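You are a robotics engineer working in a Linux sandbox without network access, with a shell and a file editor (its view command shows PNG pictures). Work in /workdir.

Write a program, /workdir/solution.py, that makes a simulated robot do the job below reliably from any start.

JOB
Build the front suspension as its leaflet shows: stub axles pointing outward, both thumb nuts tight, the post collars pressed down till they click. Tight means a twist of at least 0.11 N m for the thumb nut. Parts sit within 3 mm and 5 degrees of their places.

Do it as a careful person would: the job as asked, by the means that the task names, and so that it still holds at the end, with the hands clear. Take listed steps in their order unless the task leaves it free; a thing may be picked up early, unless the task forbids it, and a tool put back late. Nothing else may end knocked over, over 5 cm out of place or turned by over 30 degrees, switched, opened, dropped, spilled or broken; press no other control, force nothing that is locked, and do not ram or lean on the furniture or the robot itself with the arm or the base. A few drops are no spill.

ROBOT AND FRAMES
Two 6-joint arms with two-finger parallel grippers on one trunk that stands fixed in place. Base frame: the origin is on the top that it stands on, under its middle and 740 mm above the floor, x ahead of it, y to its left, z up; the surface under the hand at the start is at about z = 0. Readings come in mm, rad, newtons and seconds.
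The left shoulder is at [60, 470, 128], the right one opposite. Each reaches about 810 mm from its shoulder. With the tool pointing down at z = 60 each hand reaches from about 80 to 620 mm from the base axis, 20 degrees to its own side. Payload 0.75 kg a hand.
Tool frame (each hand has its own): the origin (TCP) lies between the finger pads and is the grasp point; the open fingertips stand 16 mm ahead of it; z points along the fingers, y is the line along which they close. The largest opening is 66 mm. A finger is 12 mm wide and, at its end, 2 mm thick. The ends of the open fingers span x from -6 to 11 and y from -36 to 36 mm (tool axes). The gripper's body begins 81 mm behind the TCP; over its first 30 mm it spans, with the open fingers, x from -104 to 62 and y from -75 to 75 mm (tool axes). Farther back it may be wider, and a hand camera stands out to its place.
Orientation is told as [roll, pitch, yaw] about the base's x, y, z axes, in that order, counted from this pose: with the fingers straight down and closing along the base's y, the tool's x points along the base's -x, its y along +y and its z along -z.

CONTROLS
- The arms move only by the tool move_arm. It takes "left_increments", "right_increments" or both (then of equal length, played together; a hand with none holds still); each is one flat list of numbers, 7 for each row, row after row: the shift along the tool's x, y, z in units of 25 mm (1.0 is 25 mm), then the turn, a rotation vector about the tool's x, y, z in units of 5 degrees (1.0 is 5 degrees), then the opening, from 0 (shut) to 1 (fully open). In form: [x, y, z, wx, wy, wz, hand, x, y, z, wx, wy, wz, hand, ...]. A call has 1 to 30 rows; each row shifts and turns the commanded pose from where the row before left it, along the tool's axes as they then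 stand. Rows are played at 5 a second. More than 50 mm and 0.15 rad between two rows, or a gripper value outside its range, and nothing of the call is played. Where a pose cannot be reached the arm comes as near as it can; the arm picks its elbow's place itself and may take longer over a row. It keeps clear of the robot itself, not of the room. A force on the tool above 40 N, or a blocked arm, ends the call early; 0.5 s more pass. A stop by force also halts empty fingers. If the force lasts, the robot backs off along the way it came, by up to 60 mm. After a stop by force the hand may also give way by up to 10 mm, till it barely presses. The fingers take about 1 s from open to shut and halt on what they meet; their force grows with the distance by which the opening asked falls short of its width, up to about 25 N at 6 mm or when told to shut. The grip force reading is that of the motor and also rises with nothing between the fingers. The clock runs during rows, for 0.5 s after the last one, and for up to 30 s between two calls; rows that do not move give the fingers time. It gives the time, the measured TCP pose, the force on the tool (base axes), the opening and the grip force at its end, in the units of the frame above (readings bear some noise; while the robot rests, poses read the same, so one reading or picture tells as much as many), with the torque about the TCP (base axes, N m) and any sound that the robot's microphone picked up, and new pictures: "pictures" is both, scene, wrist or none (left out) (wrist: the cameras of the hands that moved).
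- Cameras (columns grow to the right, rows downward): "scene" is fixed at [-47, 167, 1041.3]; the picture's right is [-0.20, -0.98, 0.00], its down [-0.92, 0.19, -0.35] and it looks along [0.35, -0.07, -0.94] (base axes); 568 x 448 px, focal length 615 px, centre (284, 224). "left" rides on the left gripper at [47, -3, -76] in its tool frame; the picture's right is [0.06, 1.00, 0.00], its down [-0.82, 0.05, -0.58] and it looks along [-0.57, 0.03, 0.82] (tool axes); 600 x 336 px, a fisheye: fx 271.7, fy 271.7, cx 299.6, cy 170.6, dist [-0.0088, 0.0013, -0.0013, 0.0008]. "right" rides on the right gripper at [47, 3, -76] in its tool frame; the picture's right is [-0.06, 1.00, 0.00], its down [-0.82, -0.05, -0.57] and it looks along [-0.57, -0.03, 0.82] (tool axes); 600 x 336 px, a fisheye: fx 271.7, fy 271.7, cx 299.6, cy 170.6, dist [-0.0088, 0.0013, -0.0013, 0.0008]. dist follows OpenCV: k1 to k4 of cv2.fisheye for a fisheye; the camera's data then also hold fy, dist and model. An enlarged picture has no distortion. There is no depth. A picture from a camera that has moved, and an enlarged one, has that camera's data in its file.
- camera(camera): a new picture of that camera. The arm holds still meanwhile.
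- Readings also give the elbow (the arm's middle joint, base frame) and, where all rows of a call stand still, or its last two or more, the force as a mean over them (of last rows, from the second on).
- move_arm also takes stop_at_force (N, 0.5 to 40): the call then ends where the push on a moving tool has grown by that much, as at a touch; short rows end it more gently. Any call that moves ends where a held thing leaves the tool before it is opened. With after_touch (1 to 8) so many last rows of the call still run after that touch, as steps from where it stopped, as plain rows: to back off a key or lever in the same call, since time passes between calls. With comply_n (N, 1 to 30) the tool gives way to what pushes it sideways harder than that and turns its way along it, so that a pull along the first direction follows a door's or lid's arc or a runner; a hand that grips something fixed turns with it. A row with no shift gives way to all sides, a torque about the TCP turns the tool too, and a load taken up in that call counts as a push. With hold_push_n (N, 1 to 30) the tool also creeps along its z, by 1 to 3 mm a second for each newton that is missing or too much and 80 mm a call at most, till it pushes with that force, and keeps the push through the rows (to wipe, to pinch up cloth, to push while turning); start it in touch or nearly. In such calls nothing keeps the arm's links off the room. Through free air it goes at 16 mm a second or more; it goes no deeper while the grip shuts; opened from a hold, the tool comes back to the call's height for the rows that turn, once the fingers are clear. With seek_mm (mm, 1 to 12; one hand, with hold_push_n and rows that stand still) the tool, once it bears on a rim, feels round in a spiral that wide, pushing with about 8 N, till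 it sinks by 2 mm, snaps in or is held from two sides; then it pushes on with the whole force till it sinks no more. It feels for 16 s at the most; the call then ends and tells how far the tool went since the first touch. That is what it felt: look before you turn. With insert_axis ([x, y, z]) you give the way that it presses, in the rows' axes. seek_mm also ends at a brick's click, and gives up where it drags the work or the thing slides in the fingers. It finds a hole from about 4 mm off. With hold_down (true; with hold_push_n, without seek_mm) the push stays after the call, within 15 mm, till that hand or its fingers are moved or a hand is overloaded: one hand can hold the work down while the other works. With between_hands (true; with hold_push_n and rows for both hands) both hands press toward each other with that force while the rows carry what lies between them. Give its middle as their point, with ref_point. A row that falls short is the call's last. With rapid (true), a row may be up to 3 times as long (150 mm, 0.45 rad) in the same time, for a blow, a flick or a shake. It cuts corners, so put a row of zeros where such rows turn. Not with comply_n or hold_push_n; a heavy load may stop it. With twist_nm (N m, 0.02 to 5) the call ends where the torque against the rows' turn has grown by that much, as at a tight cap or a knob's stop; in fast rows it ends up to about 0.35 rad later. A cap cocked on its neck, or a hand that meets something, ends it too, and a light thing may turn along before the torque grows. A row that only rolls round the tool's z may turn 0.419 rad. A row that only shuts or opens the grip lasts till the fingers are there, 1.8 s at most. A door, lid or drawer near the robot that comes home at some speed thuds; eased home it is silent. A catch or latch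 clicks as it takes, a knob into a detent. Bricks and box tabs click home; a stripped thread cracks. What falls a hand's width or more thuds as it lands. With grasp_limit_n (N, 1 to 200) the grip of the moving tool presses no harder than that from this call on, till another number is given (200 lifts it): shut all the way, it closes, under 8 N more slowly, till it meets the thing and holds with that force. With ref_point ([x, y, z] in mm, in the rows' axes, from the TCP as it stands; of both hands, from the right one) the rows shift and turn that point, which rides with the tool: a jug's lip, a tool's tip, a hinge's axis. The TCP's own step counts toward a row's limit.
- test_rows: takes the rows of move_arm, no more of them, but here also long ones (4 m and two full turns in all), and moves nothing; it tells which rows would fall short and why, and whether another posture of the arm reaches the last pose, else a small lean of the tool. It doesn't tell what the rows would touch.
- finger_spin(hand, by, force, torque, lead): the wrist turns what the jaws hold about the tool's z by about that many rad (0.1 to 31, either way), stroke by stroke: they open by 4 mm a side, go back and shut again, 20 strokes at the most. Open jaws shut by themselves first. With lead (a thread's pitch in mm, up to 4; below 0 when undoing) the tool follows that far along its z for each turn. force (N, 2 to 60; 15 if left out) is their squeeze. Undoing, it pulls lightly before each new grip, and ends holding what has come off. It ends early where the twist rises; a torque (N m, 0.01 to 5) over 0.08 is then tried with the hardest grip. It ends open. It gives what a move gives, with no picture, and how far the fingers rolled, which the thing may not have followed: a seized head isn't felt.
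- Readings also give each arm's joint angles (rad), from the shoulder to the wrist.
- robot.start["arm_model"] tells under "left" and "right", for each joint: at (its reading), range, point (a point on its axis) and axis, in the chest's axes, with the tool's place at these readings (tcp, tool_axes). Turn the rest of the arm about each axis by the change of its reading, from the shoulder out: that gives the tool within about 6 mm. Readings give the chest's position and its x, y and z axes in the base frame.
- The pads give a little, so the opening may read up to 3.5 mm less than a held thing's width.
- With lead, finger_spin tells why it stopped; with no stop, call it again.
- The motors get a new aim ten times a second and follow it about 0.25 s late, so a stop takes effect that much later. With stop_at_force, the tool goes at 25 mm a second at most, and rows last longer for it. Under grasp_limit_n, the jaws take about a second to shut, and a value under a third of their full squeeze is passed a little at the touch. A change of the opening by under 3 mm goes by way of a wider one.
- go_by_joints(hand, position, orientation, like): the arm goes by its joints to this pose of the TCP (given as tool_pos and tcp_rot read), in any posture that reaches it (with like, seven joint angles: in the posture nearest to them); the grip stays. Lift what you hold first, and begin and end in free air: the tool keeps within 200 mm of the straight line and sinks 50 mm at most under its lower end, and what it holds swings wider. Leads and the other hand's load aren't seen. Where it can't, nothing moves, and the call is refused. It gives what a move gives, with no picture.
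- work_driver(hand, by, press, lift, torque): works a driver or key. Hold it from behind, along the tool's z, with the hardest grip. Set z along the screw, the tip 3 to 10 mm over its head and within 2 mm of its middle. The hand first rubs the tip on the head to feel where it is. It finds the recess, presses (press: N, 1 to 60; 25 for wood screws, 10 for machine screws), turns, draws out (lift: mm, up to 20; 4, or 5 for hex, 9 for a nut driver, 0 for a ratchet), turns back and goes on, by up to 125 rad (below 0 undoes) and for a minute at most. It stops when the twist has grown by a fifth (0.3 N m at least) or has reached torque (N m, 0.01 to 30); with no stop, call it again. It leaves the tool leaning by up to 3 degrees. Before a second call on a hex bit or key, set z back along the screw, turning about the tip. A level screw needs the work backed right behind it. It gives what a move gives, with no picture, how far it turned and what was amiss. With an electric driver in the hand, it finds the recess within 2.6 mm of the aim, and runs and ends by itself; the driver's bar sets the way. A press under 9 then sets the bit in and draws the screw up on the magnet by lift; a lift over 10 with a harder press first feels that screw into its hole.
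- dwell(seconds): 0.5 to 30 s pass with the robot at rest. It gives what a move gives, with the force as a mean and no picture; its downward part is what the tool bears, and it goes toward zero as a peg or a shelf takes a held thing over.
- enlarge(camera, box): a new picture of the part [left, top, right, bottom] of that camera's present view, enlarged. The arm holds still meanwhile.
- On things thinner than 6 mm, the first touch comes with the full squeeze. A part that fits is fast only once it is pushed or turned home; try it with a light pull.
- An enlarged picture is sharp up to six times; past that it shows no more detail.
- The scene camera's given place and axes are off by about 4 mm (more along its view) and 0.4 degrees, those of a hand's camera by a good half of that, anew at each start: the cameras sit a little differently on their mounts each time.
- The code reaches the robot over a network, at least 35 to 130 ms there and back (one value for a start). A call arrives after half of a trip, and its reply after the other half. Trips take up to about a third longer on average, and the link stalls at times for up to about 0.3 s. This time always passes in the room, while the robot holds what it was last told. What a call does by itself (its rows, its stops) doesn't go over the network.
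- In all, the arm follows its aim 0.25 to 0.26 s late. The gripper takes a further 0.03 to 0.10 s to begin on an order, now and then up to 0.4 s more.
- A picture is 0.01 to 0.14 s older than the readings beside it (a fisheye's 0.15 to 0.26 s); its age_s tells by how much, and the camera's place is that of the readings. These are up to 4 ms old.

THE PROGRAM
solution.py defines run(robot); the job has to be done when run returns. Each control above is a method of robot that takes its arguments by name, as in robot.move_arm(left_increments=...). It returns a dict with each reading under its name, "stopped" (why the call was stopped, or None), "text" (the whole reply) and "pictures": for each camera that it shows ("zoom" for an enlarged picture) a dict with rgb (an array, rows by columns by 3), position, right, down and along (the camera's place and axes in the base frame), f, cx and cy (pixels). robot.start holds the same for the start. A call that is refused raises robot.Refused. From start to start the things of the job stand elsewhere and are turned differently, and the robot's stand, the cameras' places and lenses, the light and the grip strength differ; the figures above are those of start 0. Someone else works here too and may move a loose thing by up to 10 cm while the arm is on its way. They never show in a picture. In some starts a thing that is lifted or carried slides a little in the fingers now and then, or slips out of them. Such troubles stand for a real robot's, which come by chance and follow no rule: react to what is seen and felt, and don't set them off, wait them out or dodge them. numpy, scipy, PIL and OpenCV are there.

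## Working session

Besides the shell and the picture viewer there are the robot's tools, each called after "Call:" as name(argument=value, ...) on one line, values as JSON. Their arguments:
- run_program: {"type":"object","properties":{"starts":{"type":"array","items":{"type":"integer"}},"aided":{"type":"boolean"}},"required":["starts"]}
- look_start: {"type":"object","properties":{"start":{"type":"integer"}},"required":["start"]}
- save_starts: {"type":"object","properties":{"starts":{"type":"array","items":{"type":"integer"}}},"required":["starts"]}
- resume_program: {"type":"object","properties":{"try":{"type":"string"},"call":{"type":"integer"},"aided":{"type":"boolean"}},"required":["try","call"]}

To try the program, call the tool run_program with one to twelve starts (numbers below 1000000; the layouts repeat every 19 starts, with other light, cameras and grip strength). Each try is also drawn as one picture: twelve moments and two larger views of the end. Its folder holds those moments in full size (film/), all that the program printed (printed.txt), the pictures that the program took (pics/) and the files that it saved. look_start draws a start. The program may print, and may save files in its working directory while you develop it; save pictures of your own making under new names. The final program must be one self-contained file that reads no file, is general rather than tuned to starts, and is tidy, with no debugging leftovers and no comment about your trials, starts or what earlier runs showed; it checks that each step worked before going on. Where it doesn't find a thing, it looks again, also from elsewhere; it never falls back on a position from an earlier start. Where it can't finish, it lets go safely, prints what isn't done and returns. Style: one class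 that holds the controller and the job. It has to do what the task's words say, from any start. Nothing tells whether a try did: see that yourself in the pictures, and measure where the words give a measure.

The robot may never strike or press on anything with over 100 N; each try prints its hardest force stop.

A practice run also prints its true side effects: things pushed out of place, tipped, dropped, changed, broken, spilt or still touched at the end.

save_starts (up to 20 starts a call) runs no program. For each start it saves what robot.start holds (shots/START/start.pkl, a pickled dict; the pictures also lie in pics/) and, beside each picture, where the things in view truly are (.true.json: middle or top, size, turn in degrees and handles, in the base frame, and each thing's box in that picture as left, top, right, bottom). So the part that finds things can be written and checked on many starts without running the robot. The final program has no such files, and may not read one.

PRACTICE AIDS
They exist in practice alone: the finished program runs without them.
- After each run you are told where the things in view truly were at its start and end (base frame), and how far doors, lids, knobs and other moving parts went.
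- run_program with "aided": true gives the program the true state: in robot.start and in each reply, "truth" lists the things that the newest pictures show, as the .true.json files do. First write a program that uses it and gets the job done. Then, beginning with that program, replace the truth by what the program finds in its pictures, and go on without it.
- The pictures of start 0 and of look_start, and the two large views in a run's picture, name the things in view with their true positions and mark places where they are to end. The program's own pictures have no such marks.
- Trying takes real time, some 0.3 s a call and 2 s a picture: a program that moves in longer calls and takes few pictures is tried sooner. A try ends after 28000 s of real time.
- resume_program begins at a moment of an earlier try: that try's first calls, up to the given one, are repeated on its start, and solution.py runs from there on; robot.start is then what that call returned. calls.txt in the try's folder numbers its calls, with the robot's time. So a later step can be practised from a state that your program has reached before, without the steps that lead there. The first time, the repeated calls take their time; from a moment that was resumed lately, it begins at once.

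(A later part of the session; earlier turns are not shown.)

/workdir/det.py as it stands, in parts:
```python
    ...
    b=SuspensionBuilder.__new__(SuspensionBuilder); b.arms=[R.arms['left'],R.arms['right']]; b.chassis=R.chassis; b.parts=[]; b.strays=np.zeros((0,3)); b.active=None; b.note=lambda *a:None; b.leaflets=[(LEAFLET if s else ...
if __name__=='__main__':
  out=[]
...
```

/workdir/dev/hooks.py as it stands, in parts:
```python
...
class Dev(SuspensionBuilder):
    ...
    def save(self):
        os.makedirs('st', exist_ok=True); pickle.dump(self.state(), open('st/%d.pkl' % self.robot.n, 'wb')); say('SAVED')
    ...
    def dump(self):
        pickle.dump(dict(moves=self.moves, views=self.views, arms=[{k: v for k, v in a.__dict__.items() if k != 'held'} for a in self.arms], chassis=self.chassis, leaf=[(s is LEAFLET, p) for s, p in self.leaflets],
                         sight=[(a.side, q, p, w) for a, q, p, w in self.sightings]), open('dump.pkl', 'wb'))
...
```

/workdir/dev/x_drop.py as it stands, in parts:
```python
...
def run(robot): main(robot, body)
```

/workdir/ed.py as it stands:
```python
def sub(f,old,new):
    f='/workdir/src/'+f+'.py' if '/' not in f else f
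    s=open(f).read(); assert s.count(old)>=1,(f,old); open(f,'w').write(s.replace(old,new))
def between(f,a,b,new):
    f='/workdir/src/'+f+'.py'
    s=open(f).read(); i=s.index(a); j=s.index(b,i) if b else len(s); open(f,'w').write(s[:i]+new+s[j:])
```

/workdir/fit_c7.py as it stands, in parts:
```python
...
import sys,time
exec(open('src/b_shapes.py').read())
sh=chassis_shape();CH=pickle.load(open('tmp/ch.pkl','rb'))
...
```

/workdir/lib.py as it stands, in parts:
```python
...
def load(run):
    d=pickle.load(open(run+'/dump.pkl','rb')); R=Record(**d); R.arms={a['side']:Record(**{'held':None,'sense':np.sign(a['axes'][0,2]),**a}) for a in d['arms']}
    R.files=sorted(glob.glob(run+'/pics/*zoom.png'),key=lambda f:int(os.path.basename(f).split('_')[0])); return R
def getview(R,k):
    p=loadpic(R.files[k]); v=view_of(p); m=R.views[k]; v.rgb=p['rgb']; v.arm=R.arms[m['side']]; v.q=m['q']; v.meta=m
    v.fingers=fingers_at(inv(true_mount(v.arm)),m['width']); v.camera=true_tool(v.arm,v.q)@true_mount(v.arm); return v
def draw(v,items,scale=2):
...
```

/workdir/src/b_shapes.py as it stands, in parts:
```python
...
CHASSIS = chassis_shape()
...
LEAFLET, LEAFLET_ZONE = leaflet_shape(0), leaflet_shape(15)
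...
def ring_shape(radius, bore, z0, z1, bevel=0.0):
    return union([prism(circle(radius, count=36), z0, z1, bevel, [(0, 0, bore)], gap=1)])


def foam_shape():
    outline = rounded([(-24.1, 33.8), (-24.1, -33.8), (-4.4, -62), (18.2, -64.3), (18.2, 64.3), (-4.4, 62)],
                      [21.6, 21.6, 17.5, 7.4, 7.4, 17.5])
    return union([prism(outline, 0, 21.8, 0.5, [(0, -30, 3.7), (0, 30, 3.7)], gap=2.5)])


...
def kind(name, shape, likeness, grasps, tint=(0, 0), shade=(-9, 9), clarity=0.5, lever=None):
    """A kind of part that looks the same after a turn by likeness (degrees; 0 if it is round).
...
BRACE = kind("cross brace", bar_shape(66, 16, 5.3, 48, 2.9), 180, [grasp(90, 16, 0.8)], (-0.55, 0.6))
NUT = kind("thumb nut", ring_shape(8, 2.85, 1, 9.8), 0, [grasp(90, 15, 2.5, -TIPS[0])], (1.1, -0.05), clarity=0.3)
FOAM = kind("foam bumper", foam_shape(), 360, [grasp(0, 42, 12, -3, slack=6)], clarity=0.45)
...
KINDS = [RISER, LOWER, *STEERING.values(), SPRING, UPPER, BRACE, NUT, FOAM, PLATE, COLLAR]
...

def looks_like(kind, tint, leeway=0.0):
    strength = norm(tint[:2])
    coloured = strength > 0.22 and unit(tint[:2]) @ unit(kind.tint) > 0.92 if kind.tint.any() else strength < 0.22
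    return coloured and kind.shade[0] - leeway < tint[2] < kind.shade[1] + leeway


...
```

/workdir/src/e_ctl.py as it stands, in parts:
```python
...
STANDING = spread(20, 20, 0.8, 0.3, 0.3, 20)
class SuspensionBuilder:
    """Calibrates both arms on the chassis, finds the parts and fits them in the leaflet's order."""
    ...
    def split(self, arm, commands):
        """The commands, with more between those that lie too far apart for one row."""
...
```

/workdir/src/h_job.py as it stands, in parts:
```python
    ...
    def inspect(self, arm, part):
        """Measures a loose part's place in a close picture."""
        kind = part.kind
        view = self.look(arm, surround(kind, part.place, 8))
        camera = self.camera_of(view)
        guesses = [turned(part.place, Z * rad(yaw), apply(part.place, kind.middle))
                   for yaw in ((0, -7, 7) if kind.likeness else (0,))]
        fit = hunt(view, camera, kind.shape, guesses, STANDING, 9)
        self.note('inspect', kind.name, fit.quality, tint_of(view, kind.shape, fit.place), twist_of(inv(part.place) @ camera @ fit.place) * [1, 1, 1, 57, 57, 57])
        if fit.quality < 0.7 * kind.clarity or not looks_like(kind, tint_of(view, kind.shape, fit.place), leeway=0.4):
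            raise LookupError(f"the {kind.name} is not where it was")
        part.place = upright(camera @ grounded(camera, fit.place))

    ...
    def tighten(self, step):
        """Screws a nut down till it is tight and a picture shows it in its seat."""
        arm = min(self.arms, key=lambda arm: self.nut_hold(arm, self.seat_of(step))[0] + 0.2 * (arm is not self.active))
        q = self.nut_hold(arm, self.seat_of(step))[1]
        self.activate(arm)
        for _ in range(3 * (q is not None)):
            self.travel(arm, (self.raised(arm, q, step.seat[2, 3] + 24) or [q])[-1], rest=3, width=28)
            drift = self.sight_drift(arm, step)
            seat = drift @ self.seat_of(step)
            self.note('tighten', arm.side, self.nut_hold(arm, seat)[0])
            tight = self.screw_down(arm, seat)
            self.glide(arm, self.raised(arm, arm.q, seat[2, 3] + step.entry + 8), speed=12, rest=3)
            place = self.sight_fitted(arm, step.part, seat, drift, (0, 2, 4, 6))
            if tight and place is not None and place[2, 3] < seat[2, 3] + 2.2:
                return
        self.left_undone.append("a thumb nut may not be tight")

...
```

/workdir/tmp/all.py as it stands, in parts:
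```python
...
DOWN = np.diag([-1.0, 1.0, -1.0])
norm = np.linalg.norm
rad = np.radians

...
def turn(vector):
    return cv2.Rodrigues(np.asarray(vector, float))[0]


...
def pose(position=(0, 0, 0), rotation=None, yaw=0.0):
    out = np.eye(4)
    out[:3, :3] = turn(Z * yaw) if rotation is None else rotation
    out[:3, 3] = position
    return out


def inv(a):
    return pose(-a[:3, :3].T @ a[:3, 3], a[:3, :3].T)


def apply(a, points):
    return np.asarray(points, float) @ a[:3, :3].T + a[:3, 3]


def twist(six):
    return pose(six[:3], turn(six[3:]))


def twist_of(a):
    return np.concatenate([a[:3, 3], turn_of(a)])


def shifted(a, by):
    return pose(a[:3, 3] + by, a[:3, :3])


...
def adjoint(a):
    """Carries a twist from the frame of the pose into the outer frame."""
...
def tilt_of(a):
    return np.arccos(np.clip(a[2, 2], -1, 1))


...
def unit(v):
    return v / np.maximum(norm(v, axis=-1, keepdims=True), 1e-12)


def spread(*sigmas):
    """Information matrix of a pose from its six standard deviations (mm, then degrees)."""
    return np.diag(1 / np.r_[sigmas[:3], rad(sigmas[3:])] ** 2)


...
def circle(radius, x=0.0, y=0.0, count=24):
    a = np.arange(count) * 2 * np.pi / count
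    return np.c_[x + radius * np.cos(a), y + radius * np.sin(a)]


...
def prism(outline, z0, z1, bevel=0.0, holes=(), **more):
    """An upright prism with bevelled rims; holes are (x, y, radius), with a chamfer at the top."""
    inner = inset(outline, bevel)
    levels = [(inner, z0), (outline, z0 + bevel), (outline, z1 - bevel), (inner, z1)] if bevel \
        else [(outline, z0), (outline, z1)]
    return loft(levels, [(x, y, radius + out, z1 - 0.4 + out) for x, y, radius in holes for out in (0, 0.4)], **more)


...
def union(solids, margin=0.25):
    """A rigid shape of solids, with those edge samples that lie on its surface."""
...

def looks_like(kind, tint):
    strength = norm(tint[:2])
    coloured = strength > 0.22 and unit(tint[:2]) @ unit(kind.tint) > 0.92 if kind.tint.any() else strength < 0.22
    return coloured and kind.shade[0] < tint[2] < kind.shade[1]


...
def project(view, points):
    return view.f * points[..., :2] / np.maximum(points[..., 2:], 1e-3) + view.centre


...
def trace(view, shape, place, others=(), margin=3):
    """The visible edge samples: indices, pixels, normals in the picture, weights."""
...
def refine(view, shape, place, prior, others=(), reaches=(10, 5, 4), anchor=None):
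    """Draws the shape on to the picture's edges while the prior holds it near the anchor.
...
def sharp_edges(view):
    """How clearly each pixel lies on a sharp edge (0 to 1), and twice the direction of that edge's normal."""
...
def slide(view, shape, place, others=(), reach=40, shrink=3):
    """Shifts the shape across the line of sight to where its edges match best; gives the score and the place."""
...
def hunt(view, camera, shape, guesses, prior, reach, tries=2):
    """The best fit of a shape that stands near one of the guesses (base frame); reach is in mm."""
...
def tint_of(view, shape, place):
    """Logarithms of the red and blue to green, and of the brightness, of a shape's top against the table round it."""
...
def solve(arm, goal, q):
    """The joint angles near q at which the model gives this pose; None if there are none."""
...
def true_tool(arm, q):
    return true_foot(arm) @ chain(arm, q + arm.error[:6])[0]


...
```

```bash
cd /workdir; cat > dr0.py <<'E'
import pickle,glob,numpy as np
out=[]
for f in sorted(glob.glob('runs/031_*/drops.pkl')):
    D=pickle.load(open(f,'rb')); run=f.split('/')[1]; ch=pickle.load(open(f.replace('drops','dump'),'rb'))['chassis']; used=[]
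    for k,d in enumerate(D):
        h=d['held'][:3,3]
        c=[t for t in d['truth'] if t['name']==d['kind'] and all(np.abs(np.array(t['centre'])-u).max()>1.5 for u in used)]
        c.sort(key=lambda t:np.hypot(*(np.array(t['centre'])-h)[:2])+ 60*(t['tilt']==0 and t['centre'][2]>26))
        if not c: print(run,k,d['kind'],'unseen'); continue
        t=c[0]; used.append(np.array(t['centre']))
        out.append((d['kind'],run[-2:],k,len(d['views']),int(h[2]),d['back'],(np.array(t['centre'])-[*ch[:2,3],0]).round().astype(int).tolist(),int(np.hypot(*(np.array(t['centre'])-h)[:2])),t['tilt']))
for o in sorted(out): print(*o)
E
python dr0.py; grep -h LOST runs/031*/log.txt | cut -c1-150;  python sm.py runs/031_start83 runs/031_start79
```

```text
bumper plate 81 4 4 102 40 [-22, -65, 18] 41 21
bumper plate 82 3 4 102 70 [-21, -83, 7] 30 175
bumper plate 83 1 4 87 0 [-159, -12, 4] 94 0
cross brace 78 4 4 103 0 [52, 5, 7] 39 24
cross brace 79 2 4 119 70 [104, -73, 8] 59 90
cross brace 80 2 1 110 0 [63, -4, 16] 48 153
cross brace 81 0 4 101 0 [-33, 7, 27] 48 180
foam bumper 81 3 4 86 0 [-152, -10, 11] 87 180
foam bumper 82 2 4 105 40 [-96, 54, 21] 57 90
foam bumper 83 0 4 101 40 [-38, 35, 44] 16 90
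kingpin spring 76 1 3 102 70 [-124, 221, 6] 175 90
kingpin spring 76 2 4 101 20 [-15, -99, 6] 5 90
kingpin spring 77 2 4 100 40 [-77, 125, 6] 101 90
kingpin spring 77 3 4 104 20 [-46, -86, 6] 37 90
kingpin spring 78 0 3 101 40 [-142, 197, 6] 149 90
kingpin spring 78 1 4 100 20 [-16, -71, 6] 21 180
kingpin spring 86 3 4 87 0 [-9, 81, 6] 19 90
kingpin spring 87 4 3 104 20 [6, 96, 6] 32 0
left steering block 77 0 4 85 0 [10, 59, 47] 14 119
left steering block 84 4 4 103 20 [38, 90, 9] 22 0
left steering block 85 4 4 100 20 [47, 91, 3] 68 155
left steering block 87 2 3 86 0 [42, 87, 3] 42 155
lower wishbone 84 2 4 101 0 [1, 115, 23] 91 90
lower wishbone 84 3 4 118 70 [15, -122, 28] 31 9
lower wishbone 85 2 4 119 70 [-30, 116, 27] 31 7
lower wishbone 85 3 4 114 20 [2, -193, 16] 155 90
lower wishbone 86 0 4 121 70 [-52, 253, 25] 225 11
lower wishbone 86 1 4 112 40 [-25, -23, 52] 40 12
lower wishbone 87 0 3 119 40 [30, 138, 23] 76 0
lower wishbone 87 1 4 119 20 [-8, -122, 23] 80 0
post collar 82 4 4 101 70 [-175, 76, 5] 109 0
post collar 83 2 4 104 20 [-146, 81, 5] 95 0
post collar 83 3 4 94 0 [-99, -282, 8] 255 90
right steering block 76 0 4 102 20 [18, -90, 16] 26 90
right steering block 77 1 4 100 40 [4, -118, 9] 11 0
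right steering block 86 2 4 89 0 [9, -98, 9] 10 0
right steering block 87 3 4 102 40 [-7, -137, 17] 20 0
riser block 84 0 4 119 40 [-3, 94, 7] 31 90
riser block 84 1 4 116 40 [-20, -52, 9] 0 0
riser block 85 0 4 119 40 [5, 126, 7] 61 90
riser block 85 1 4 103 0 [-25, 68, 7] 98 12
thumb nut 79 3 4 102 0 [92, 48, 8] 70 90
thumb nut 79 4 4 115 70 [-32, -73, 6] 7 0
thumb nut 80 3 4 104 0 [117, 61, 8] 98 88
thumb nut 80 4 4 120 40 [17, -49, 11] 24 180
thumb nut 81 1 4 117 20 [16, -7, 29] 20 180
thumb nut 81 2 4 105 0 [8, 7, 31] 24 56
thumb nut 82 0 4 118 40 [19, 108, 6] 85 0
thumb nut 82 1 4 120 70 [55, -166, 14] 87 0
upper wishbone 76 3 3 119 70 [-29, 96, 4] 20 0
upper wishbone 77 4 4 116 40 [-103, 164, 10] 139 171
upper wishbone 78 2 4 102 0 [59, 68, 7] 64 11
upper wishbone 78 3 4 121 70 [-58, -71, 18] 27 23
upper wishbone 79 0 4 99 0 [5, 98, 25] 72 99
upper wishbone 79 1 4 116 70 [-31, -125, 10] 45 170
upper wishbone 80 0 3 117 70 [-12, 118, 4] 25 0
upper wishbone 80 1 4 116 40 [1, -100, 40] 39 29
 515 132 c241 v50 LOST LookupError('the left steering block is not where it was')
 267 100 c111 v28 LOST LookupError('the riser block is not where it was') [ 78.09 105.25  60.37]
 402 172 c157 v41 LOST LookupError('the riser block is not where it was') [66.36 43.35 58.82]
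 584 259 c223 v60 LOST LookupError('the riser block is not where it was') [66.05 45.44 58.19]
 760 337 c289 v79 LOST LookupError('the riser block is not where it was') [66.61 44.63 58.79]
 754 215 c341 v71 LOST LookupError('the fingers have not closed on the kingpin spring') [458.67   0.9   23.38]
 506 121 c230 v49 LOST LookupError('the left steering block is not where it was')
== runs/031_start83
srv209 CLR lest>g CLR bupl>g riblge riblge lowi>g lowigee lowige lest>g lestge ristge kispge kisp>g kispge upwige upwige crbrge thnugee tlsssssssssSTTT thnuge trsssssssssSwTTTggg *thudg
== runs/031_start79
srv200 riblge ribl LOST(riser block is not where it was) srv390 ribl> LOST(riser block is not where it was) srv571 ribl> LOST(riser block is not where it was) srv749 ribl> LOST(riser block is not where it was) srv926 ribl>g riblge CLR bupl>g lowige lowige lestge ristge kispge kispgeggg *thudg *thudg *thud
```

```bash
cd /workdir; sed -n 1,60p runs/031_start79/log.txt | cut -c1-170 | grep -v "grip\|chassis\|sink\|engage"; grep -h "not closed" -B3 runs/031_start82/log.txt | cut -c1-170; cat sv3.py | head -40
```

```text
  56  17 c27 v7 leaflet 0.87 237.70 [ -3.83 -53.52  -0.    -0.     0.    -2.87]
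 105  24 c49 v14 leaflet 0.76 211.32 [-1.99 -1.16 -0.   -0.01 -0.    0.19]
 200  87 c76 v22 surveyed; missing []
 200  95 c76 v22 plan riser block [ 91.58 -51.37   0.  ] left 0.08 0.00 None
 217  95 c79 v23 inspect riser block 0.63 [ 0.29 -0.9  -0.3 ] [-0.67 -0.29 -0.34  0.02  0.05  0.05]
 230  96 c88 v23 grasp 13.10 [ 0.86  0.38  0.59 -0.05  0.34 -0.01] 28.30
 262  99 c108 v27 check riser block 0.64 312.38 [ 0.1  -0.13  0.57  0.01 -0.09 -0.14] [0.64 0.64] 0.63
 262  99 c108 v27 plan riser block [ 77.13 106.64   0.  ] left 0.00 0.00 None
 267 100 c111 v28 inspect riser block 0.02 [ 0.02  0.   -0.03] [-8.78 -0.42 -0.08  0.    0.   -0.53]
 267 100 c111 v28 LOST LookupError('the riser block is not where it was') [ 78.09 105.25  60.37]
 390 169 c154 v40 surveyed; missing []
 390 171 c154 v40 plan riser block [60.71 37.45  0.  ] left 4.74 25.00 [130.    70.97]
 402 172 c157 v41 inspect riser block 0.81 [-0.06 -0.35  0.31] [ 0.32  0.36 -0.12  0.    0.01 -0.04]
 402 172 c157 v41 LOST LookupError('the riser block is not where it was') [66.36 43.35 58.82]
 571 256 c220 v59 surveyed; missing []
 571 258 c220 v59 plan riser block [60.52 37.68  0.  ] left 4.74 25.00 [130.    70.97]
 584 259 c223 v60 inspect riser block 0.82 [-0.07 -0.33  0.31] [-0.24  0.62 -0.38  0.    0.01 -0.  ]
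 584 259 c223 v60 LOST LookupError('the riser block is not where it was') [66.05 45.44 58.19]
 749 335 c286 v78 surveyed; missing []
 749 337 c286 v78 plan riser block [60.92 37.61  0.  ] left 4.73 25.00 [130.    70.97]
 760 337 c289 v79 inspect riser block 0.82 [-0.08 -0.32  0.29] [ 0.29  0.63 -0.26  0.    0.01  0.06]
 760 337 c289 v79 LOST LookupError('the riser block is not where it was') [66.61 44.63 58.79]
 926 416 c352 v97 surveyed; missing []
 926 418 c352 v97 plan riser block [60.48 37.98  0.  ] left 4.73 25.00 [130.    70.97]
 937 418 c355 v98 inspect riser block 0.81 [-0.04 -0.34  0.32] [-0.36  0.62 -0.37  0.    0.01  0.04]
 946 418 c361 v98 grasp 45.40 [-0.85 -0.54  0.55  0.17 -0.1  -0.17] 28.40
 960 420 c368 v100 put [129.88  80.54  -0.26]
 964 420 c371 v100 plan riser block [129.88  80.54   0.  ] right 0.00 0.00 None
 974 421 c375 v101 inspect riser block 0.62 [ 0.28 -0.95 -0.45] [ 0.16  0.31 -0.22 -0.02  0.04 -0.02]
 984 421 c382 v101 grasp 13.10 [ 1.01 -0.26 -0.8  -0.14  0.21  0.06] 27.60
1018 424 c405 v105 check riser block 0.62 312.78 [ 0.07  0.53  0.54 -0.18 -0.07 -0.23] [0.62 0.62] 0.60
1018 427 c405 v105 clearing
1018 427 c405 v105 plan bumper plate [ 280.55 -104.14    0.  ] right 0.00 0.00 [ 272.5 -140. ]
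1031 428 c408 v106 inspect bumper plate 0.60 [ 0.14 -1.82 -0.41] [ 0.11  0.29 -0.15 -0.02  0.17 -0.09]
1038 428 c413 v106 grasp 19.40 [ 0.96  0.42 -0.19  0.03 -0.01  0.27] 27.60
1051 429 c420 v108 put [ 271.05 -140.22    0.11]
1055 431 c423 v108 plan lower wishbone [210.19 279.63   0.  ] left 0.00 0.00 None
1064 431 c427 v109 inspect lower wishbone 0.62 [ 0.02  0.01 -0.96] [-0.49 -0.23  0.06 -0.06 -0.19 -0.24]
1073 431 c432 v109 grasp 13.10 [-0.02  0.62  0.12  0.03 -0.27  0.02] 28.00
 727 214 c327 v70 plan kingpin spring [456.99   1.17   0.  ] left 2.34 8.00 None
 739 215 c331 v71 inspect kingpin spring 0.48 [ 0.01 -0.   -0.03] [ 0.06  0.36 -0.14  0.09  0.12  1.03]
 754 215 c341 v71 grasp 23.20 [-1.14  0.97 -2.21 -0.05 -0.22  0.23] 0.00
 754 215 c341 v71 LOST LookupError('the fingers have not closed on the kingpin spring') [458.67   0.9   23.38]
from lib import *
import sys
run=sys.argv[1]; R=load(run)
start=pickle.load(open('shots/0/start.pkl','rb'))
B=SuspensionBuilder(Record(start=start)); B.arms=list(R.arms.values()); B.chassis=R.chassis; B.leaflets=[(LEAFLET if s else LEAFLET_ZONE,p) for s,p in R.leaf]
ims=[]
for k in map(int,sys.argv[2:]):
    v=getview(R,k); cam=v.camera; others=v.fingers+B.fixtures(cam); im=v.rgb.copy()
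    for n,g in enumerate(patches(v,cam,others)):
        for p in project(v,g): cv2.circle(im,tuple(int(x) for x in p),1,[(0,255,0),(255,0,255),(0,255,255),(255,255,0),(255,0,0)][n%5],-1)
    ims.append(im)
Image.fromarray(np.hstack(ims)).save('tmp/a.png')
```

```bash
cd /workdir; python - <<'E'
from lib import *
R=load('runs/031_start79')
ims=[cv2.resize(getview(R,k).rgb,(448,448)) for k in (41,40,101)]
print(getview(R,40).rgb.shape)
Image.fromarray(np.hstack(ims)).save('tmp/a.png')
E
```

```text
(600, 600, 3)
```

View /workdir/tmp/a.png

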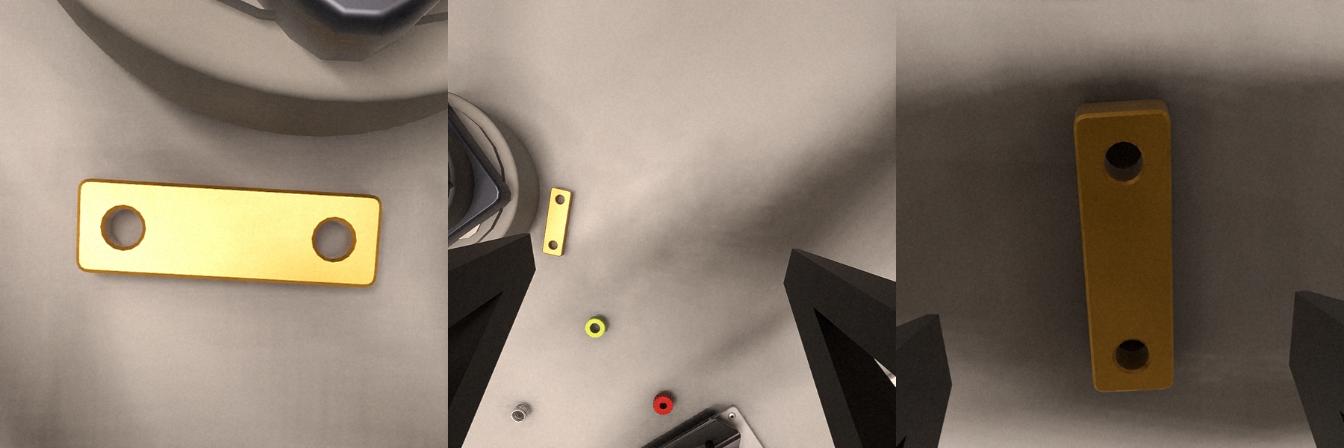

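```bash
cd /workdir; python - <<'E'
from ed import *
sub('h_job','''        if fit.quality < 0.7 * kind.clarity or not looks_like(kind, tint_of(view, kind.shape, fit.place), leeway=0.4):
''','''        familiar = looks_like(kind, tint_of(view, kind.shape, fit.place))
        if fit.quality < (0.7 if familiar else 1.0) * kind.clarity:
''')
sub('b_shapes','''def looks_like(kind, tint, leeway=0.0):''','''def looks_like(kind, tint):''')
sub('b_shapes','''kind.shade[0] - leeway < tint[2] < kind.shade[1] + leeway''','''kind.shade[0] < tint[2] < kind.shade[1]''')
sub('b_shapes','unit(kind.tint) > 0.92','unit(kind.tint) > 0.86')
E
cat > dr.py <<'E'
from lib import *
def cases(pat='runs/031_*'):
    for f in sorted(glob.glob(pat+'/drops.pkl')):
        run=os.path.dirname(f); D=pickle.load(open(f,'rb')); R=load(run); used=[]
        for k,d in enumerate(D):
            h=d['held'][:3,3]
            c=[t for t in d['truth'] if t['name']==d['kind'] and all(np.abs(np.array(t['centre'])-u).max()>1.5 for u in used)]
            c.sort(key=lambda t:np.hypot(*(np.array(t['centre'])-h)[:2])+ 60*(t['tilt']==0 and t['centre'][2]>26))
            if not c: continue
            used.append(np.array(c[0]['centre']))
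            yield Record(name='%s/%d'%(run.split('start')[1],k),R=R,d=d,t=c[0],at=np.array(c[0]['centre']),kind=next(x for x in KINDS if x.name==d['kind']))
START=pickle.load(open('shots/0/start.pkl','rb'))
def builder(c):
    R=c.R; B=SuspensionBuilder(Record(start=START)); B.arms=list(R.arms.values()); B.chassis=R.chassis; B.leaflets=[(LEAFLET if s else LEAFLET_ZONE,p) for s,p in R.leaf]
    B.note=lambda *a:None
    for p,(n,pl,f) in zip(B.parts,R.views[c.d['views'][0]]['parts']): p.place,p.fitted=pl,f
    return B
def crop(v,at,mm=130,size=200,im=None):
    p=apply(inv(v.camera),at); px=project(v,p); s=mm*v.f/p[2]; im=v.rgb if im is None else im; z=im.shape[0]/v.rgb.shape[0]
    M=np.array([[size/s/z,0,size/2-px[0]*size/s],[0,size/s/z,size/2-px[1]*size/s]])
    return cv2.warpAffine(im,M,(size,size),flags=cv2.INTER_AREA)
def sheet(ims,n,f='tmp/a.png'):
    ims=ims+[np.zeros_like(ims[0])]*(-len(ims)%n)
    Image.fromarray(np.vstack([np.hstack(ims[i:i+n]) for i in range(0,len(ims),n)])).save(f)
if __name__=='__main__':
    ims=[]
    for c in sorted(cases(),key=lambda c:c.kind.name):
        if np.hypot(*(c.at-c.d['held'][:3,3])[:2])>125: continue
        v=getview(c.R,c.d['views'][0]); im=crop(v,c.at,mm=max(60,3*c.kind.radius),size=160)
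        cv2.putText(im,'%s %d'%(c.name,c.t['tilt']),(2,12),0,0.45,(0,255,0),1); ims.append(im)
    sheet(ims,9)
E
python dr.py
```

```text
(no output)
```

View /workdir/tmp/a.png

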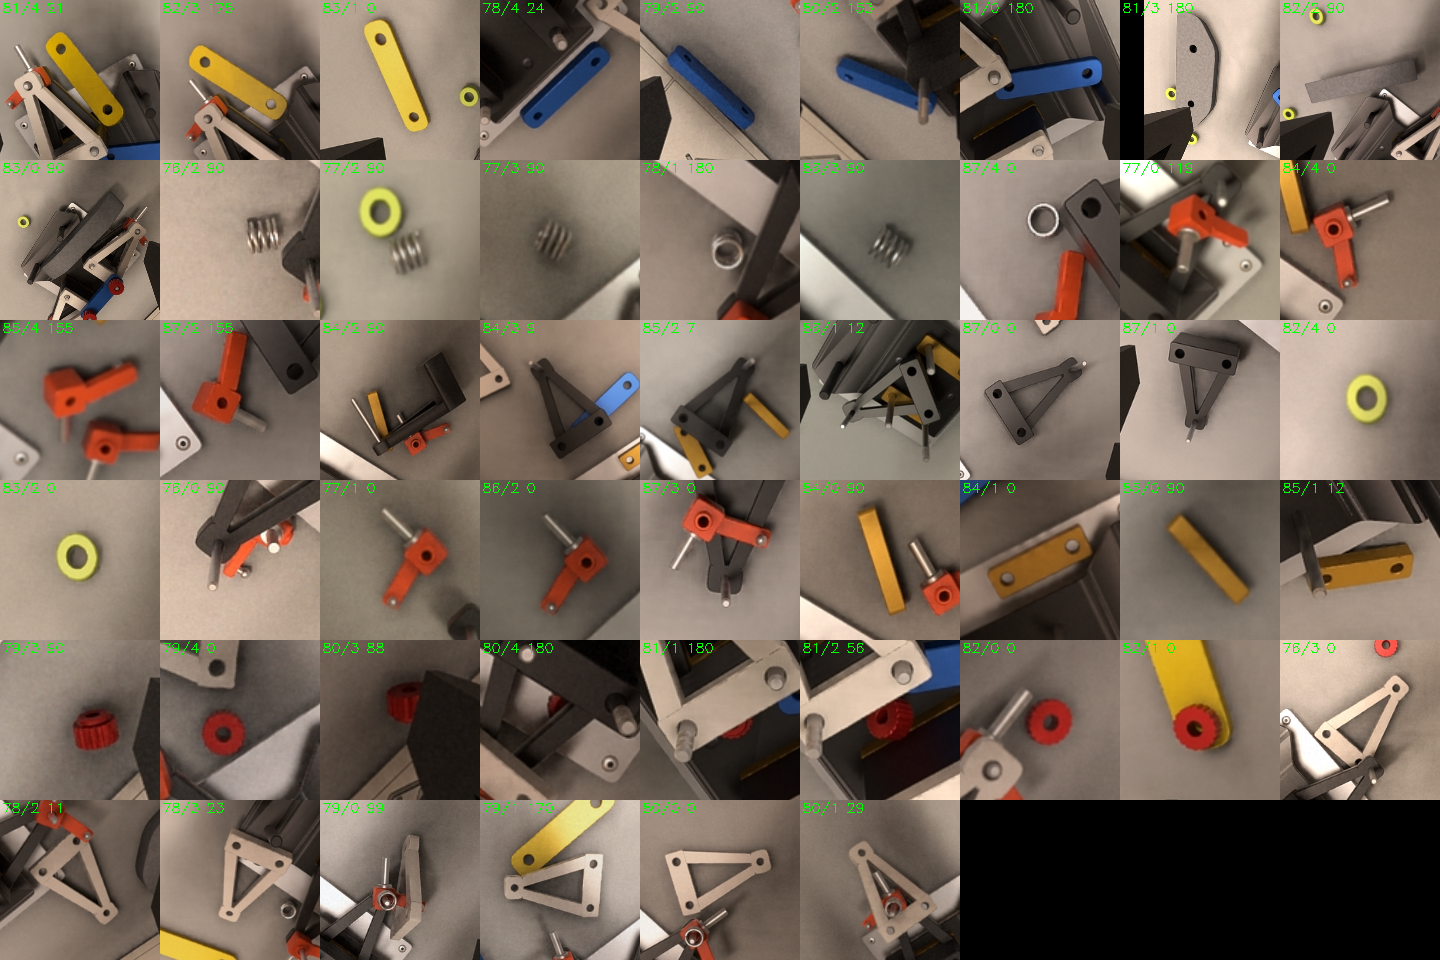

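```bash
cd /workdir; python - <<'E'
from dr import *
ims=[]
for c in cases():
    if c.name in('79/3','82/1','76/2','86/3'):
        for k in c.d['views']:
            ims.append(crop(getview(c.R,k),c.at,mm=32,size=160))
R=load('runs/029_start60'); n=0
for k,m in enumerate(R.views):
    if m['held'] in('thumb nut','kingpin spring','post collar') and (m['held'],) not in [x for x in globals().get('seen',[])]:
        v=getview(R,k); seen=globals().get('seen',[])+[(m['held'],)]
        ims.append(crop(v,apply(true_tool(v.arm,v.q)@m['grip'],(0,0,5)),mm=32,size=160))
for k,m in enumerate(R.views):
    if sum(n=='thumb nut' and f for n,p,f in m['parts'])==2:
        v=getview(R,k); p=[p for n,p,f in m['parts'] if n=='thumb nut'][0]
        if len(ims)<24: ims.append(crop(v,apply(p,(0,0,5)),mm=32,size=160))
sheet(ims,8)
E
```

```text
(no output)
```

View /workdir/tmp/a.png

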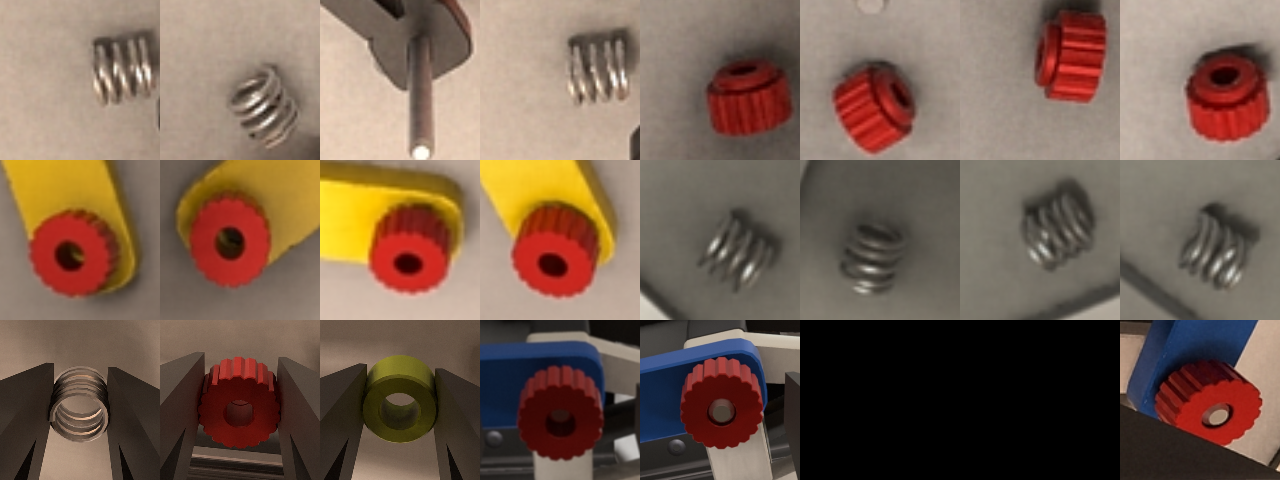

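```bash
cd /workdir; cat > nm.py <<'E'
from dr import *
def nut(r,z0,z1,rb): return union([prism(circle(r,count=36),z0,z1,0,[(0,0,2.85)],gap=1),prism(circle(rb),0,z0+0.3,gap=1)])
V=[]
for run in sorted(glob.glob('runs/029_start*')):
    R=load(run); L=open(run+'/log.txt').read().split('\n')
    for l in L:
        if ' inspect thumb nut' in l and float(l.split()[7])>0.25:
            k=int(l.split()[3][1:]); v=getview(R,k); cam=v.camera
            P=[p for n,p,f in R.views[k]['parts'] if n=='thumb nut' and p is not None and not f]
            p=min(P,key=lambda p:norm(p[:3,3]-cam[:3,3])); f=hunt(v,cam,NUT.shape,[p],STANDING,9)
            V.append((v,f.place))
    if len(V)>9: break
def ev(sh):
    F=[refine(v,sh,p,STANDING,v.fingers,(14,10,7,5,4)) for v,p in V]
    return np.mean([f.quality for f in F]),np.mean([f.quality*f.count for f in F]),np.mean([(v.camera@f.place)[2,3] for f,(v,p) in zip(F,V)])
print('old',ev(NUT.shape))
for r in (7.5,7.7,7.9):
  for z0,z1 in ((2,10),(2,11),(2.5,11),(3,11),(2.5,10.5)): print(r,z0,z1,np.array(ev(nut(r,z0,z1,5.5))))
E
OMP_NUM_THREADS=1 python nm.py
```

```text
old (np.float64(0.3420752801708714), np.float64(48.310823266740655), np.float64(0.2109397002848952))
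7.5 2 10 [ 0.13 18.42  0.6 ]
7.5 2 11 [ 0.15 20.55  0.44]
7.5 2.5 11 [ 0.15 21.33  0.51]
7.5 3 11 [ 0.15 20.83  0.46]
7.5 2.5 10.5 [ 0.14 19.51  0.52]
7.7 2 10 [ 0.17 24.21  0.74]
7.7 2 11 [ 0.23 32.94  1.61]
7.7 2.5 11 [ 0.22 31.03  1.57]
7.7 3 11 [ 0.19 27.13  0.99]
7.7 2.5 10.5 [ 0.19 27.    0.85]
7.9 2 10 [ 0.29 41.19  1.58]
7.9 2 11 [ 0.33 46.46  0.18]
7.9 2.5 11 [ 0.33 46.19  0.61]
7.9 3 11 [ 0.32 44.77  1.  ]
7.9 2.5 10.5 [ 0.31 43.29  1.39]
```

```bash
cd /workdir; sed -i 's/for r in (7.5,7.7,7.9):/for r in (8.0,8.1):/; s/((2,10),(2,11),(2.5,11),(3,11),(2.5,10.5))/((2,10),(2,11),(2.5,11),(3,11),(2,10.5))/' nm.py; OMP_NUM_THREADS=1 python nm.py; grep -n "familiar" src/h_job.py
```

```text
old (np.float64(0.3420752801708714), np.float64(48.310823266740655), np.float64(0.2109397002848952))
8.0 2 10 [ 0.33 46.76  0.67]
8.0 2 11 [ 0.31 43.6  -0.72]
8.0 2.5 11 [ 0.33 46.59 -0.44]
8.0 3 11 [ 0.35 49.18 -0.08]
8.0 2 10.5 [ 0.34 47.58 -0.07]
8.1 2 10 [ 0.35 48.64 -0.49]
8.1 2 11 [ 0.28 39.06 -1.49]
8.1 2.5 11 [ 0.31 43.27 -1.44]
8.1 3 11 [ 0.32 44.81 -1.23]
8.1 2 10.5 [ 0.33 46.68 -1.17]
12:        familiar = looks_like(kind, tint_of(view, kind.shape, fit.place))
13:        if fit.quality < (0.7 if familiar else 1.0) * kind.clarity:
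```

```bash
cd /workdir; python - <<'E'
from ed import *
sub('b_shapes','''def foam_shape():''','''def nut_shape():
    return union([prism(circle(8, count=36), 3, 11, holes=[(0, 0, 2.85)], gap=1),
                  prism(circle(5.5), -3.3, 0, holes=[(0, 0, 2.85)], frame=FLIP, gap=1)])


def foam_shape():''')
sub('b_shapes','ring_shape(8, 2.85, 1, 9.8)','nut_shape()')
sub('a_geom','''norm = np.linalg.norm
''','''FLIP = np.diag([-1.0, 1.0, -1.0, 1.0])
norm = np.linalg.norm
''')
sub('h_job','place[2, 3] < seat[2, 3] + 2.2','place[2, 3] < seat[2, 3] + 1.6')
E
cat > loc.py <<'E'
from dr import *
import sys,time
REV={'riser block','kingpin spring','upper wishbone','cross brace','foam bumper','bumper plate','post collar'}
def attitudes_of(kind):
    for tilt in rad(np.arange(0, 91 if kind.name in REV else 181, 22.5)):
        count = max(1, round(kind.likeness / 22.5 * np.sin(tilt)))
        for way in np.arange(count) * rad(kind.likeness) / count:
            yield turn(tilt * turn(Z * way) @ X)
def single_out(view, kind, others):
    strength, direction = sharp_edges(view)
    keep = np.ones(strength.shape, np.uint8)
    for k, (shape, place) in enumerate(others):
        pixels = np.round(trace(view, shape, place, others[:k] + others[k + 1:])[1]).astype(int)
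        keep[pixels[:, 1], pixels[:, 0]] = 0
    keep = cv2.erode(keep, np.ones((5, 5)))
    logs = np.log(view.smooth + 8); logs = logs - np.median(logs, (0, 1))
    tint = logs[..., [0, 2]] - logs[..., 1:2]; s = norm(tint, axis=-1)
    own = (s > 0.22) & (unit(tint) @ unit(kind.tint) > 0.86) if kind.tint.any() else s < 0.22
    keep = keep * cv2.dilate(own.astype(np.uint8), np.ones((5, 5)))
    view.maps = {"sharp": (strength * keep, direction)}
def locate(B, kind, views, target, reach=110, log=None):
    shape = kind.shape; t0=time.time()
    for v in views:
        v.others = v.fingers + [(s, inv(v.camera) @ p) for s, p in [(CHASSIS, B.chassis)] + [(p.kind.shape, p.place) for p in B.parts if p.place is not None]]
        single_out(v, kind, v.others)
    first = views[0]; back = inv(first.camera)
    scale = first.f / apply(back, target)[2]
    shrink = int(np.clip(np.round(scale * shape.radius / 18), 2, 8))
    step = 9 if kind.likeness else 22.5
    found = [slide(first, shape, back @ pose(target, turn(Z * yaw) @ att) @ pose(-shape.middle), first.fingers, int(reach * scale), shrink)
             for att in attitudes_of(kind) for yaw in rad(np.arange(0, 360, step))]
    found.sort(key=lambda f: -f[0]); t1=time.time()
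    reaches = [size for size in (24, 16, 10, 7) if size < 3.3 * shrink] + [5, 4]
    centre = adjoint(pose(-shape.middle))
    loose = centre.T @ spread(10, 10, 10, 15, 15, 15) @ centre
    fits = []
    for sc, place in found[:40]:
        fit = refine(first, shape, place, loose, first.fingers, reaches)
        fits.append(fit)
    fits.sort(key=lambda f: -f.quality * np.sqrt(f.count))
    out = []; done = []
    for fit in fits:
        place = first.camera @ fit.place
        if any(norm(apply(place, shape.corners) - apply(p, shape.corners), axis=1).mean() < 4 for p in done): continue
        done.append(place)
        if len(done) > 14: break
        ray = apply(place, shape.middle) - first.camera[:3, 3]; ray /= ray[2]
        low = apply(place, shape.corners)[:, 2].min()
        def sc(p): return sum(slide(v, shape, inv(v.camera) @ p, v.fingers, 2 * shrink, shrink)[0] for v in views[1:])
        place = max((shifted(place, ray * (h - low)) for h in range(0, 60, 5)), key=sc)
        for r in reaches + [4]:
            F = [refine(v, shape, inv(v.camera) @ place, loose / len(views), v.others if r < 7 else v.fingers, (r,)) for v in views]
            pull = sum(f.information @ twist_of(inv(place) @ v.camera @ f.place) for f, v in zip(F, views))
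            place = place @ twist(np.linalg.solve(sum(f.information for f in F), pull))
        F = [refine(v, shape, inv(v.camera) @ place, centre.T @ spread(.3, .3, .3, .5, .5, .5) @ centre, v.others, (4,)) for v in views]
        full = sum(trace(v, shape, inv(v.camera) @ place, (), -999)[3].sum() for v in views)
        cnt = sum(f.count for f in F)
        q = sum(f.quality * f.count for f in F) / (0.7 * cnt + 0.3 * full)
        out.append((q, place, cnt / full, [round(f.quality, 2) for f in F]))
    out.sort(key=lambda o: -o[0])
    return out, (t1 - t0, time.time() - t1)
if __name__=='__main__':
    res={}
    for n,c in enumerate(sorted(cases(),key=lambda c:c.kind.name)):
        if n%2!=int(sys.argv[1]) or np.hypot(*(c.at-c.d['held'][:3,3])[:2])>125 or len(c.d['views'])<3: continue
        if sys.argv[2:] and not any(a in c.kind.name or a==c.name for a in sys.argv[2:]): continue
        B=builder(c); V=[getview(c.R,k) for k in c.d['views']]
        out,t=locate(B,c.kind,V,np.r_[apply(c.d['held'],c.kind.middle)[:2],15])
        f=lambda o:'%.2f d%3.0f t%3.0f v%.1f'%(o[0],norm(apply(o[1],c.kind.shape.middle)-c.at),np.degrees(tilt_of(o[1])),o[2])
        print('%-12s %s %3d'%(c.kind.name[:12],c.name,c.t['tilt']),' | '.join(f(o) for o in out[:3]),'%.0f %.0f'%t,flush=True)
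        res[c.name]=out; pickle.dump(res,open('tmp/loc%s.pkl'%sys.argv[1],'wb'))
E
export OMP_NUM_THREADS=1; (timeout 560 python loc.py 0 > tmp/l0.txt 2>&1 & timeout 560 python loc.py 1 > tmp/l1.txt 2>&1; wait); sort tmp/l0.txt tmp/l1.txt
```

```text
bumper plate 81/4  21 0.81 d  4 t 21 v0.9 | 0.81 d  4 t 21 v0.9 | 0.81 d  4 t 21 v0.9 6 6
bumper plate 82/3 175 0.76 d  2 t  6 v0.9 | 0.76 d  2 t  7 v0.9 | 0.76 d  2 t  7 v0.9 7 7
bumper plate 83/1   0 0.73 d  1 t  2 v1.0 | 0.73 d  1 t  2 v1.0 | 0.73 d  1 t  2 v1.0 6 6
cross brace  78/4  24 0.69 d  4 t 22 v0.8 | 0.69 d  4 t 22 v0.8 | 0.69 d  4 t 22 v0.8 7 4
cross brace  79/2  90 0.78 d  8 t 90 v1.0 | 0.76 d  8 t 91 v1.0 | 0.75 d  8 t 90 v1.0 7 4
cross brace  81/0 180 0.73 d  4 t  2 v0.7 | 0.73 d  4 t  2 v0.7 | 0.73 d  4 t  2 v0.7 8 5
foam bumper  81/3 180 0.22 d 89 t 85 v0.8 | 0.22 d 88 t 91 v0.9 | 0.22 d 90 t 92 v0.9 6 6
foam bumper  82/2  90 0.29 d 59 t 97 v0.6 | 0.25 d 59 t 87 v0.8 | 0.25 d 61 t 92 v0.9 7 7
foam bumper  83/0  90 0.63 d  1 t 90 v0.9 | 0.63 d  1 t 90 v0.9 | 0.63 d  1 t 90 v0.9 7 8
kingpin spri 76/2  90 0.44 d173 t 80 v0.7 | 0.43 d  9 t 69 v0.8 | 0.42 d  8 t 92 v0.7 2 2
kingpin spri 77/2  90 0.34 d  8 t 87 v1.0 | 0.32 d  5 t 41 v1.0 | 0.32 d  5 t 64 v1.0 2 2
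kingpin spri 77/3  90 0.34 d 48 t 67 v1.0 | 0.28 d 60 t 73 v1.0 | 0.26 d188 t 78 v0.8 2 2
kingpin spri 78/1 180 0.50 d  6 t 23 v0.8 | 0.49 d  6 t 23 v0.8 | 0.49 d  6 t 23 v0.8 2 2
kingpin spri 86/3  90 0.42 d161 t 49 v0.9 | 0.35 d  4 t100 v1.0 | 0.32 d153 t 98 v0.9 1 2
kingpin spri 87/4   0 0.55 d  8 t  9 v1.0 | 0.54 d  8 t 11 v1.0 | 0.54 d  8 t 11 v1.0 1 1
left steerin 77/0 119 0.58 d  5 t117 v1.0 | 0.35 d  5 t130 v0.9 | 0.30 d 13 t133 v0.9 31 7
left steerin 84/4   0 0.54 d  1 t  1 v1.0 | 0.32 d  6 t 26 v1.0 | 0.28 d 21 t159 v1.0 29 7
left steerin 85/4 155 0.62 d  4 t158 v1.0 | 0.61 d  4 t159 v1.0 | 0.61 d  4 t158 v1.0 31 6
left steerin 87/2 155 0.61 d  7 t158 v1.0 | 0.61 d  7 t158 v1.0 | 0.61 d  7 t158 v1.0 31 5
lower wishbo 84/2  90 0.37 d179 t 58 v1.0 | 0.37 d179 t 58 v1.0 | 0.37 d179 t 58 v1.0 21 10
lower wishbo 84/3   9 0.64 d  1 t  8 v1.0 | 0.31 d 10 t172 v1.0 | 0.31 d 10 t172 v1.0 21 10
lower wishbo 85/2   7 0.62 d  3 t  7 v1.0 | 0.33 d  9 t173 v1.0 | 0.33 d  9 t173 v1.0 22 10
lower wishbo 86/1  12 0.35 d179 t 52 v0.8 | 0.33 d175 t 55 v0.8 | 0.33 d176 t 50 v0.8 23 11
lower wishbo 87/0   0 0.71 d  7 t  1 v1.0 | 0.38 d120 t 70 v0.9 | 0.38 d 13 t177 v1.0 21 8
lower wishbo 87/1   0 0.71 d  6 t  0 v1.0 | 0.38 d159 t 54 v0.9 | 0.31 d159 t 68 v0.9 22 10
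post collar  82/4   0 0.59 d108 t  4 v1.0 | 0.59 d108 t  5 v1.0 | 0.59 d108 t  5 v1.0 2 3
post collar  83/2   0 0.68 d 97 t  3 v0.9 | 0.68 d 97 t  3 v0.9 | 0.68 d 97 t  4 v0.9 2 3
right steeri 76/0  90 0.45 d  9 t 89 v0.6 | 0.43 d  9 t 89 v0.6 | 0.33 d  9 t 82 v0.6 28 7
right steeri 77/1   0 0.49 d  3 t  3 v1.0 | 0.49 d  3 t  4 v1.0 | 0.25 d 18 t157 v1.0 29 7
right steeri 86/2   0 0.54 d  4 t  3 v1.0 | 0.54 d  4 t  3 v1.0 | 0.54 d  4 t  3 v1.0 29 7
right steeri 87/3   0 0.57 d  6 t  2 v1.0 | 0.57 d  6 t  2 v1.0 | 0.35 d 26 t173 v1.0 28 7
riser block  84/0  90 0.69 d  1 t 89 v1.0 | 0.68 d  1 t 89 v1.0 | 0.68 d  1 t 90 v1.0 14 5
riser block  84/1   0 0.75 d  1 t  1 v1.0 | 0.75 d  1 t  1 v1.0 | 0.75 d  1 t  1 v1.0 13 3
riser block  85/0  90 0.64 d  3 t 91 v1.0 | 0.64 d  3 t 91 v1.0 | 0.64 d  3 t 91 v1.0 13 3
riser block  85/1  12 0.83 d 68 t 92 v0.9 | 0.53 d 63 t 81 v0.9 | 0.47 d  6 t 48 v0.9 13 4
thumb nut    79/3  90 0.50 d  8 t 83 v1.0 | 0.50 d  7 t 84 v1.0 | 0.45 d  9 t 96 v1.0 2 3
thumb nut    79/4   0 0.64 d  8 t  3 v1.0 | 0.63 d  8 t  3 v1.0 | 0.63 d  8 t  3 v1.0 3 3
thumb nut    80/3  88 0.55 d  7 t 89 v0.8 | 0.32 d  8 t 21 v0.8 | 0.32 d  8 t 21 v0.8 3 3
thumb nut    80/4 180 0.25 d 57 t 93 v0.7 | 0.20 d129 t106 v0.5 | 0.18 d129 t 70 v0.6 2 3
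thumb nut    81/1 180 0.34 d134 t 30 v1.0 | 0.31 d132 t116 v1.0 | 0.31 d131 t115 v1.0 3 3
thumb nut    81/2  56 0.48 d  4 t 56 v0.6 | 0.36 d136 t122 v0.9 | 0.35 d  3 t 26 v0.6 3 3
thumb nut    82/0   0 0.54 d  2 t  8 v0.8 | 0.51 d  4 t 11 v0.8 | 0.51 d  4 t 11 v0.8 3 3
thumb nut    82/1   0 0.67 d  2 t  3 v1.0 | 0.67 d  2 t  4 v1.0 | 0.67 d  2 t  3 v1.0 3 4
upper wishbo 76/3   0 0.35 d 29 t 94 v1.0 | 0.26 d 38 t 95 v1.0 | 0.24 d 29 t 85 v1.0 13 6
upper wishbo 78/2  11 0.49 d 93 t 57 v0.8 | 0.48 d125 t 57 v0.6 | 0.32 d 94 t 59 v0.8 13 7
upper wishbo 78/3  23 0.72 d  3 t 23 v0.9 | 0.23 d 76 t 97 v0.6 | 0.19 d 17 t 91 v1.0 13 8
upper wishbo 79/0  99 0.35 d138 t 76 v0.9 | 0.33 d 13 t 96 v0.9 | 0.31 d 17 t 85 v0.9 13 8
upper wishbo 79/1 170 0.69 d  7 t 10 v1.0 | 0.69 d  7 t 10 v1.0 | 0.34 d172 t 73 v0.8 13 7
upper wishbo 80/0   0 0.70 d  5 t  1 v1.0 | 0.30 d 34 t 91 v1.0 | 0.29 d149 t107 v0.8 13 5
upper wishbo 80/1  29 0.25 d111 t100 v0.7 | 0.25 d131 t108 v0.8 | 0.24 d131 t 71 v0.8 12 7
```

```bash
cd /workdir; cat > loc2.py <<'E'
from loc import *
res={**pickle.load(open('tmp/loc0.pkl','rb')),**pickle.load(open('tmp/loc1.pkl','rb'))}
ims=[]
for c in cases():
    if c.name in sys.argv[1:]:
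        B=builder(c); v=getview(c.R,c.d['views'][0])
        v.others = v.fingers + [(s, inv(v.camera) @ p) for s, p in [(CHASSIS, B.chassis)] + [(p.kind.shape, p.place) for p in B.parts if p.place is not None]]
        single_out(v,c.kind,v.others)
        v.rgb=(v.rgb*0.45+sharp_edges(v)[0][...,None]*140).astype(np.uint8)
        im=draw(v,[(c.kind.shape,inv(v.camera)@res[c.name][0][1])],1); cv2.circle(im,tuple(project(v,apply(inv(v.camera),c.at)).astype(int).tolist()),6,(255,0,0),2)
        cv2.putText(im,c.name,(2,22),0,0.8,(0,255,0),2); ims.append(cv2.resize(im,(400,400),interpolation=cv2.INTER_AREA))
sheet(ims,4)
E
python loc2.py 81/3 82/2 84/2 86/1 76/3 78/2 79/0 80/1
```

```text
(no output)
```

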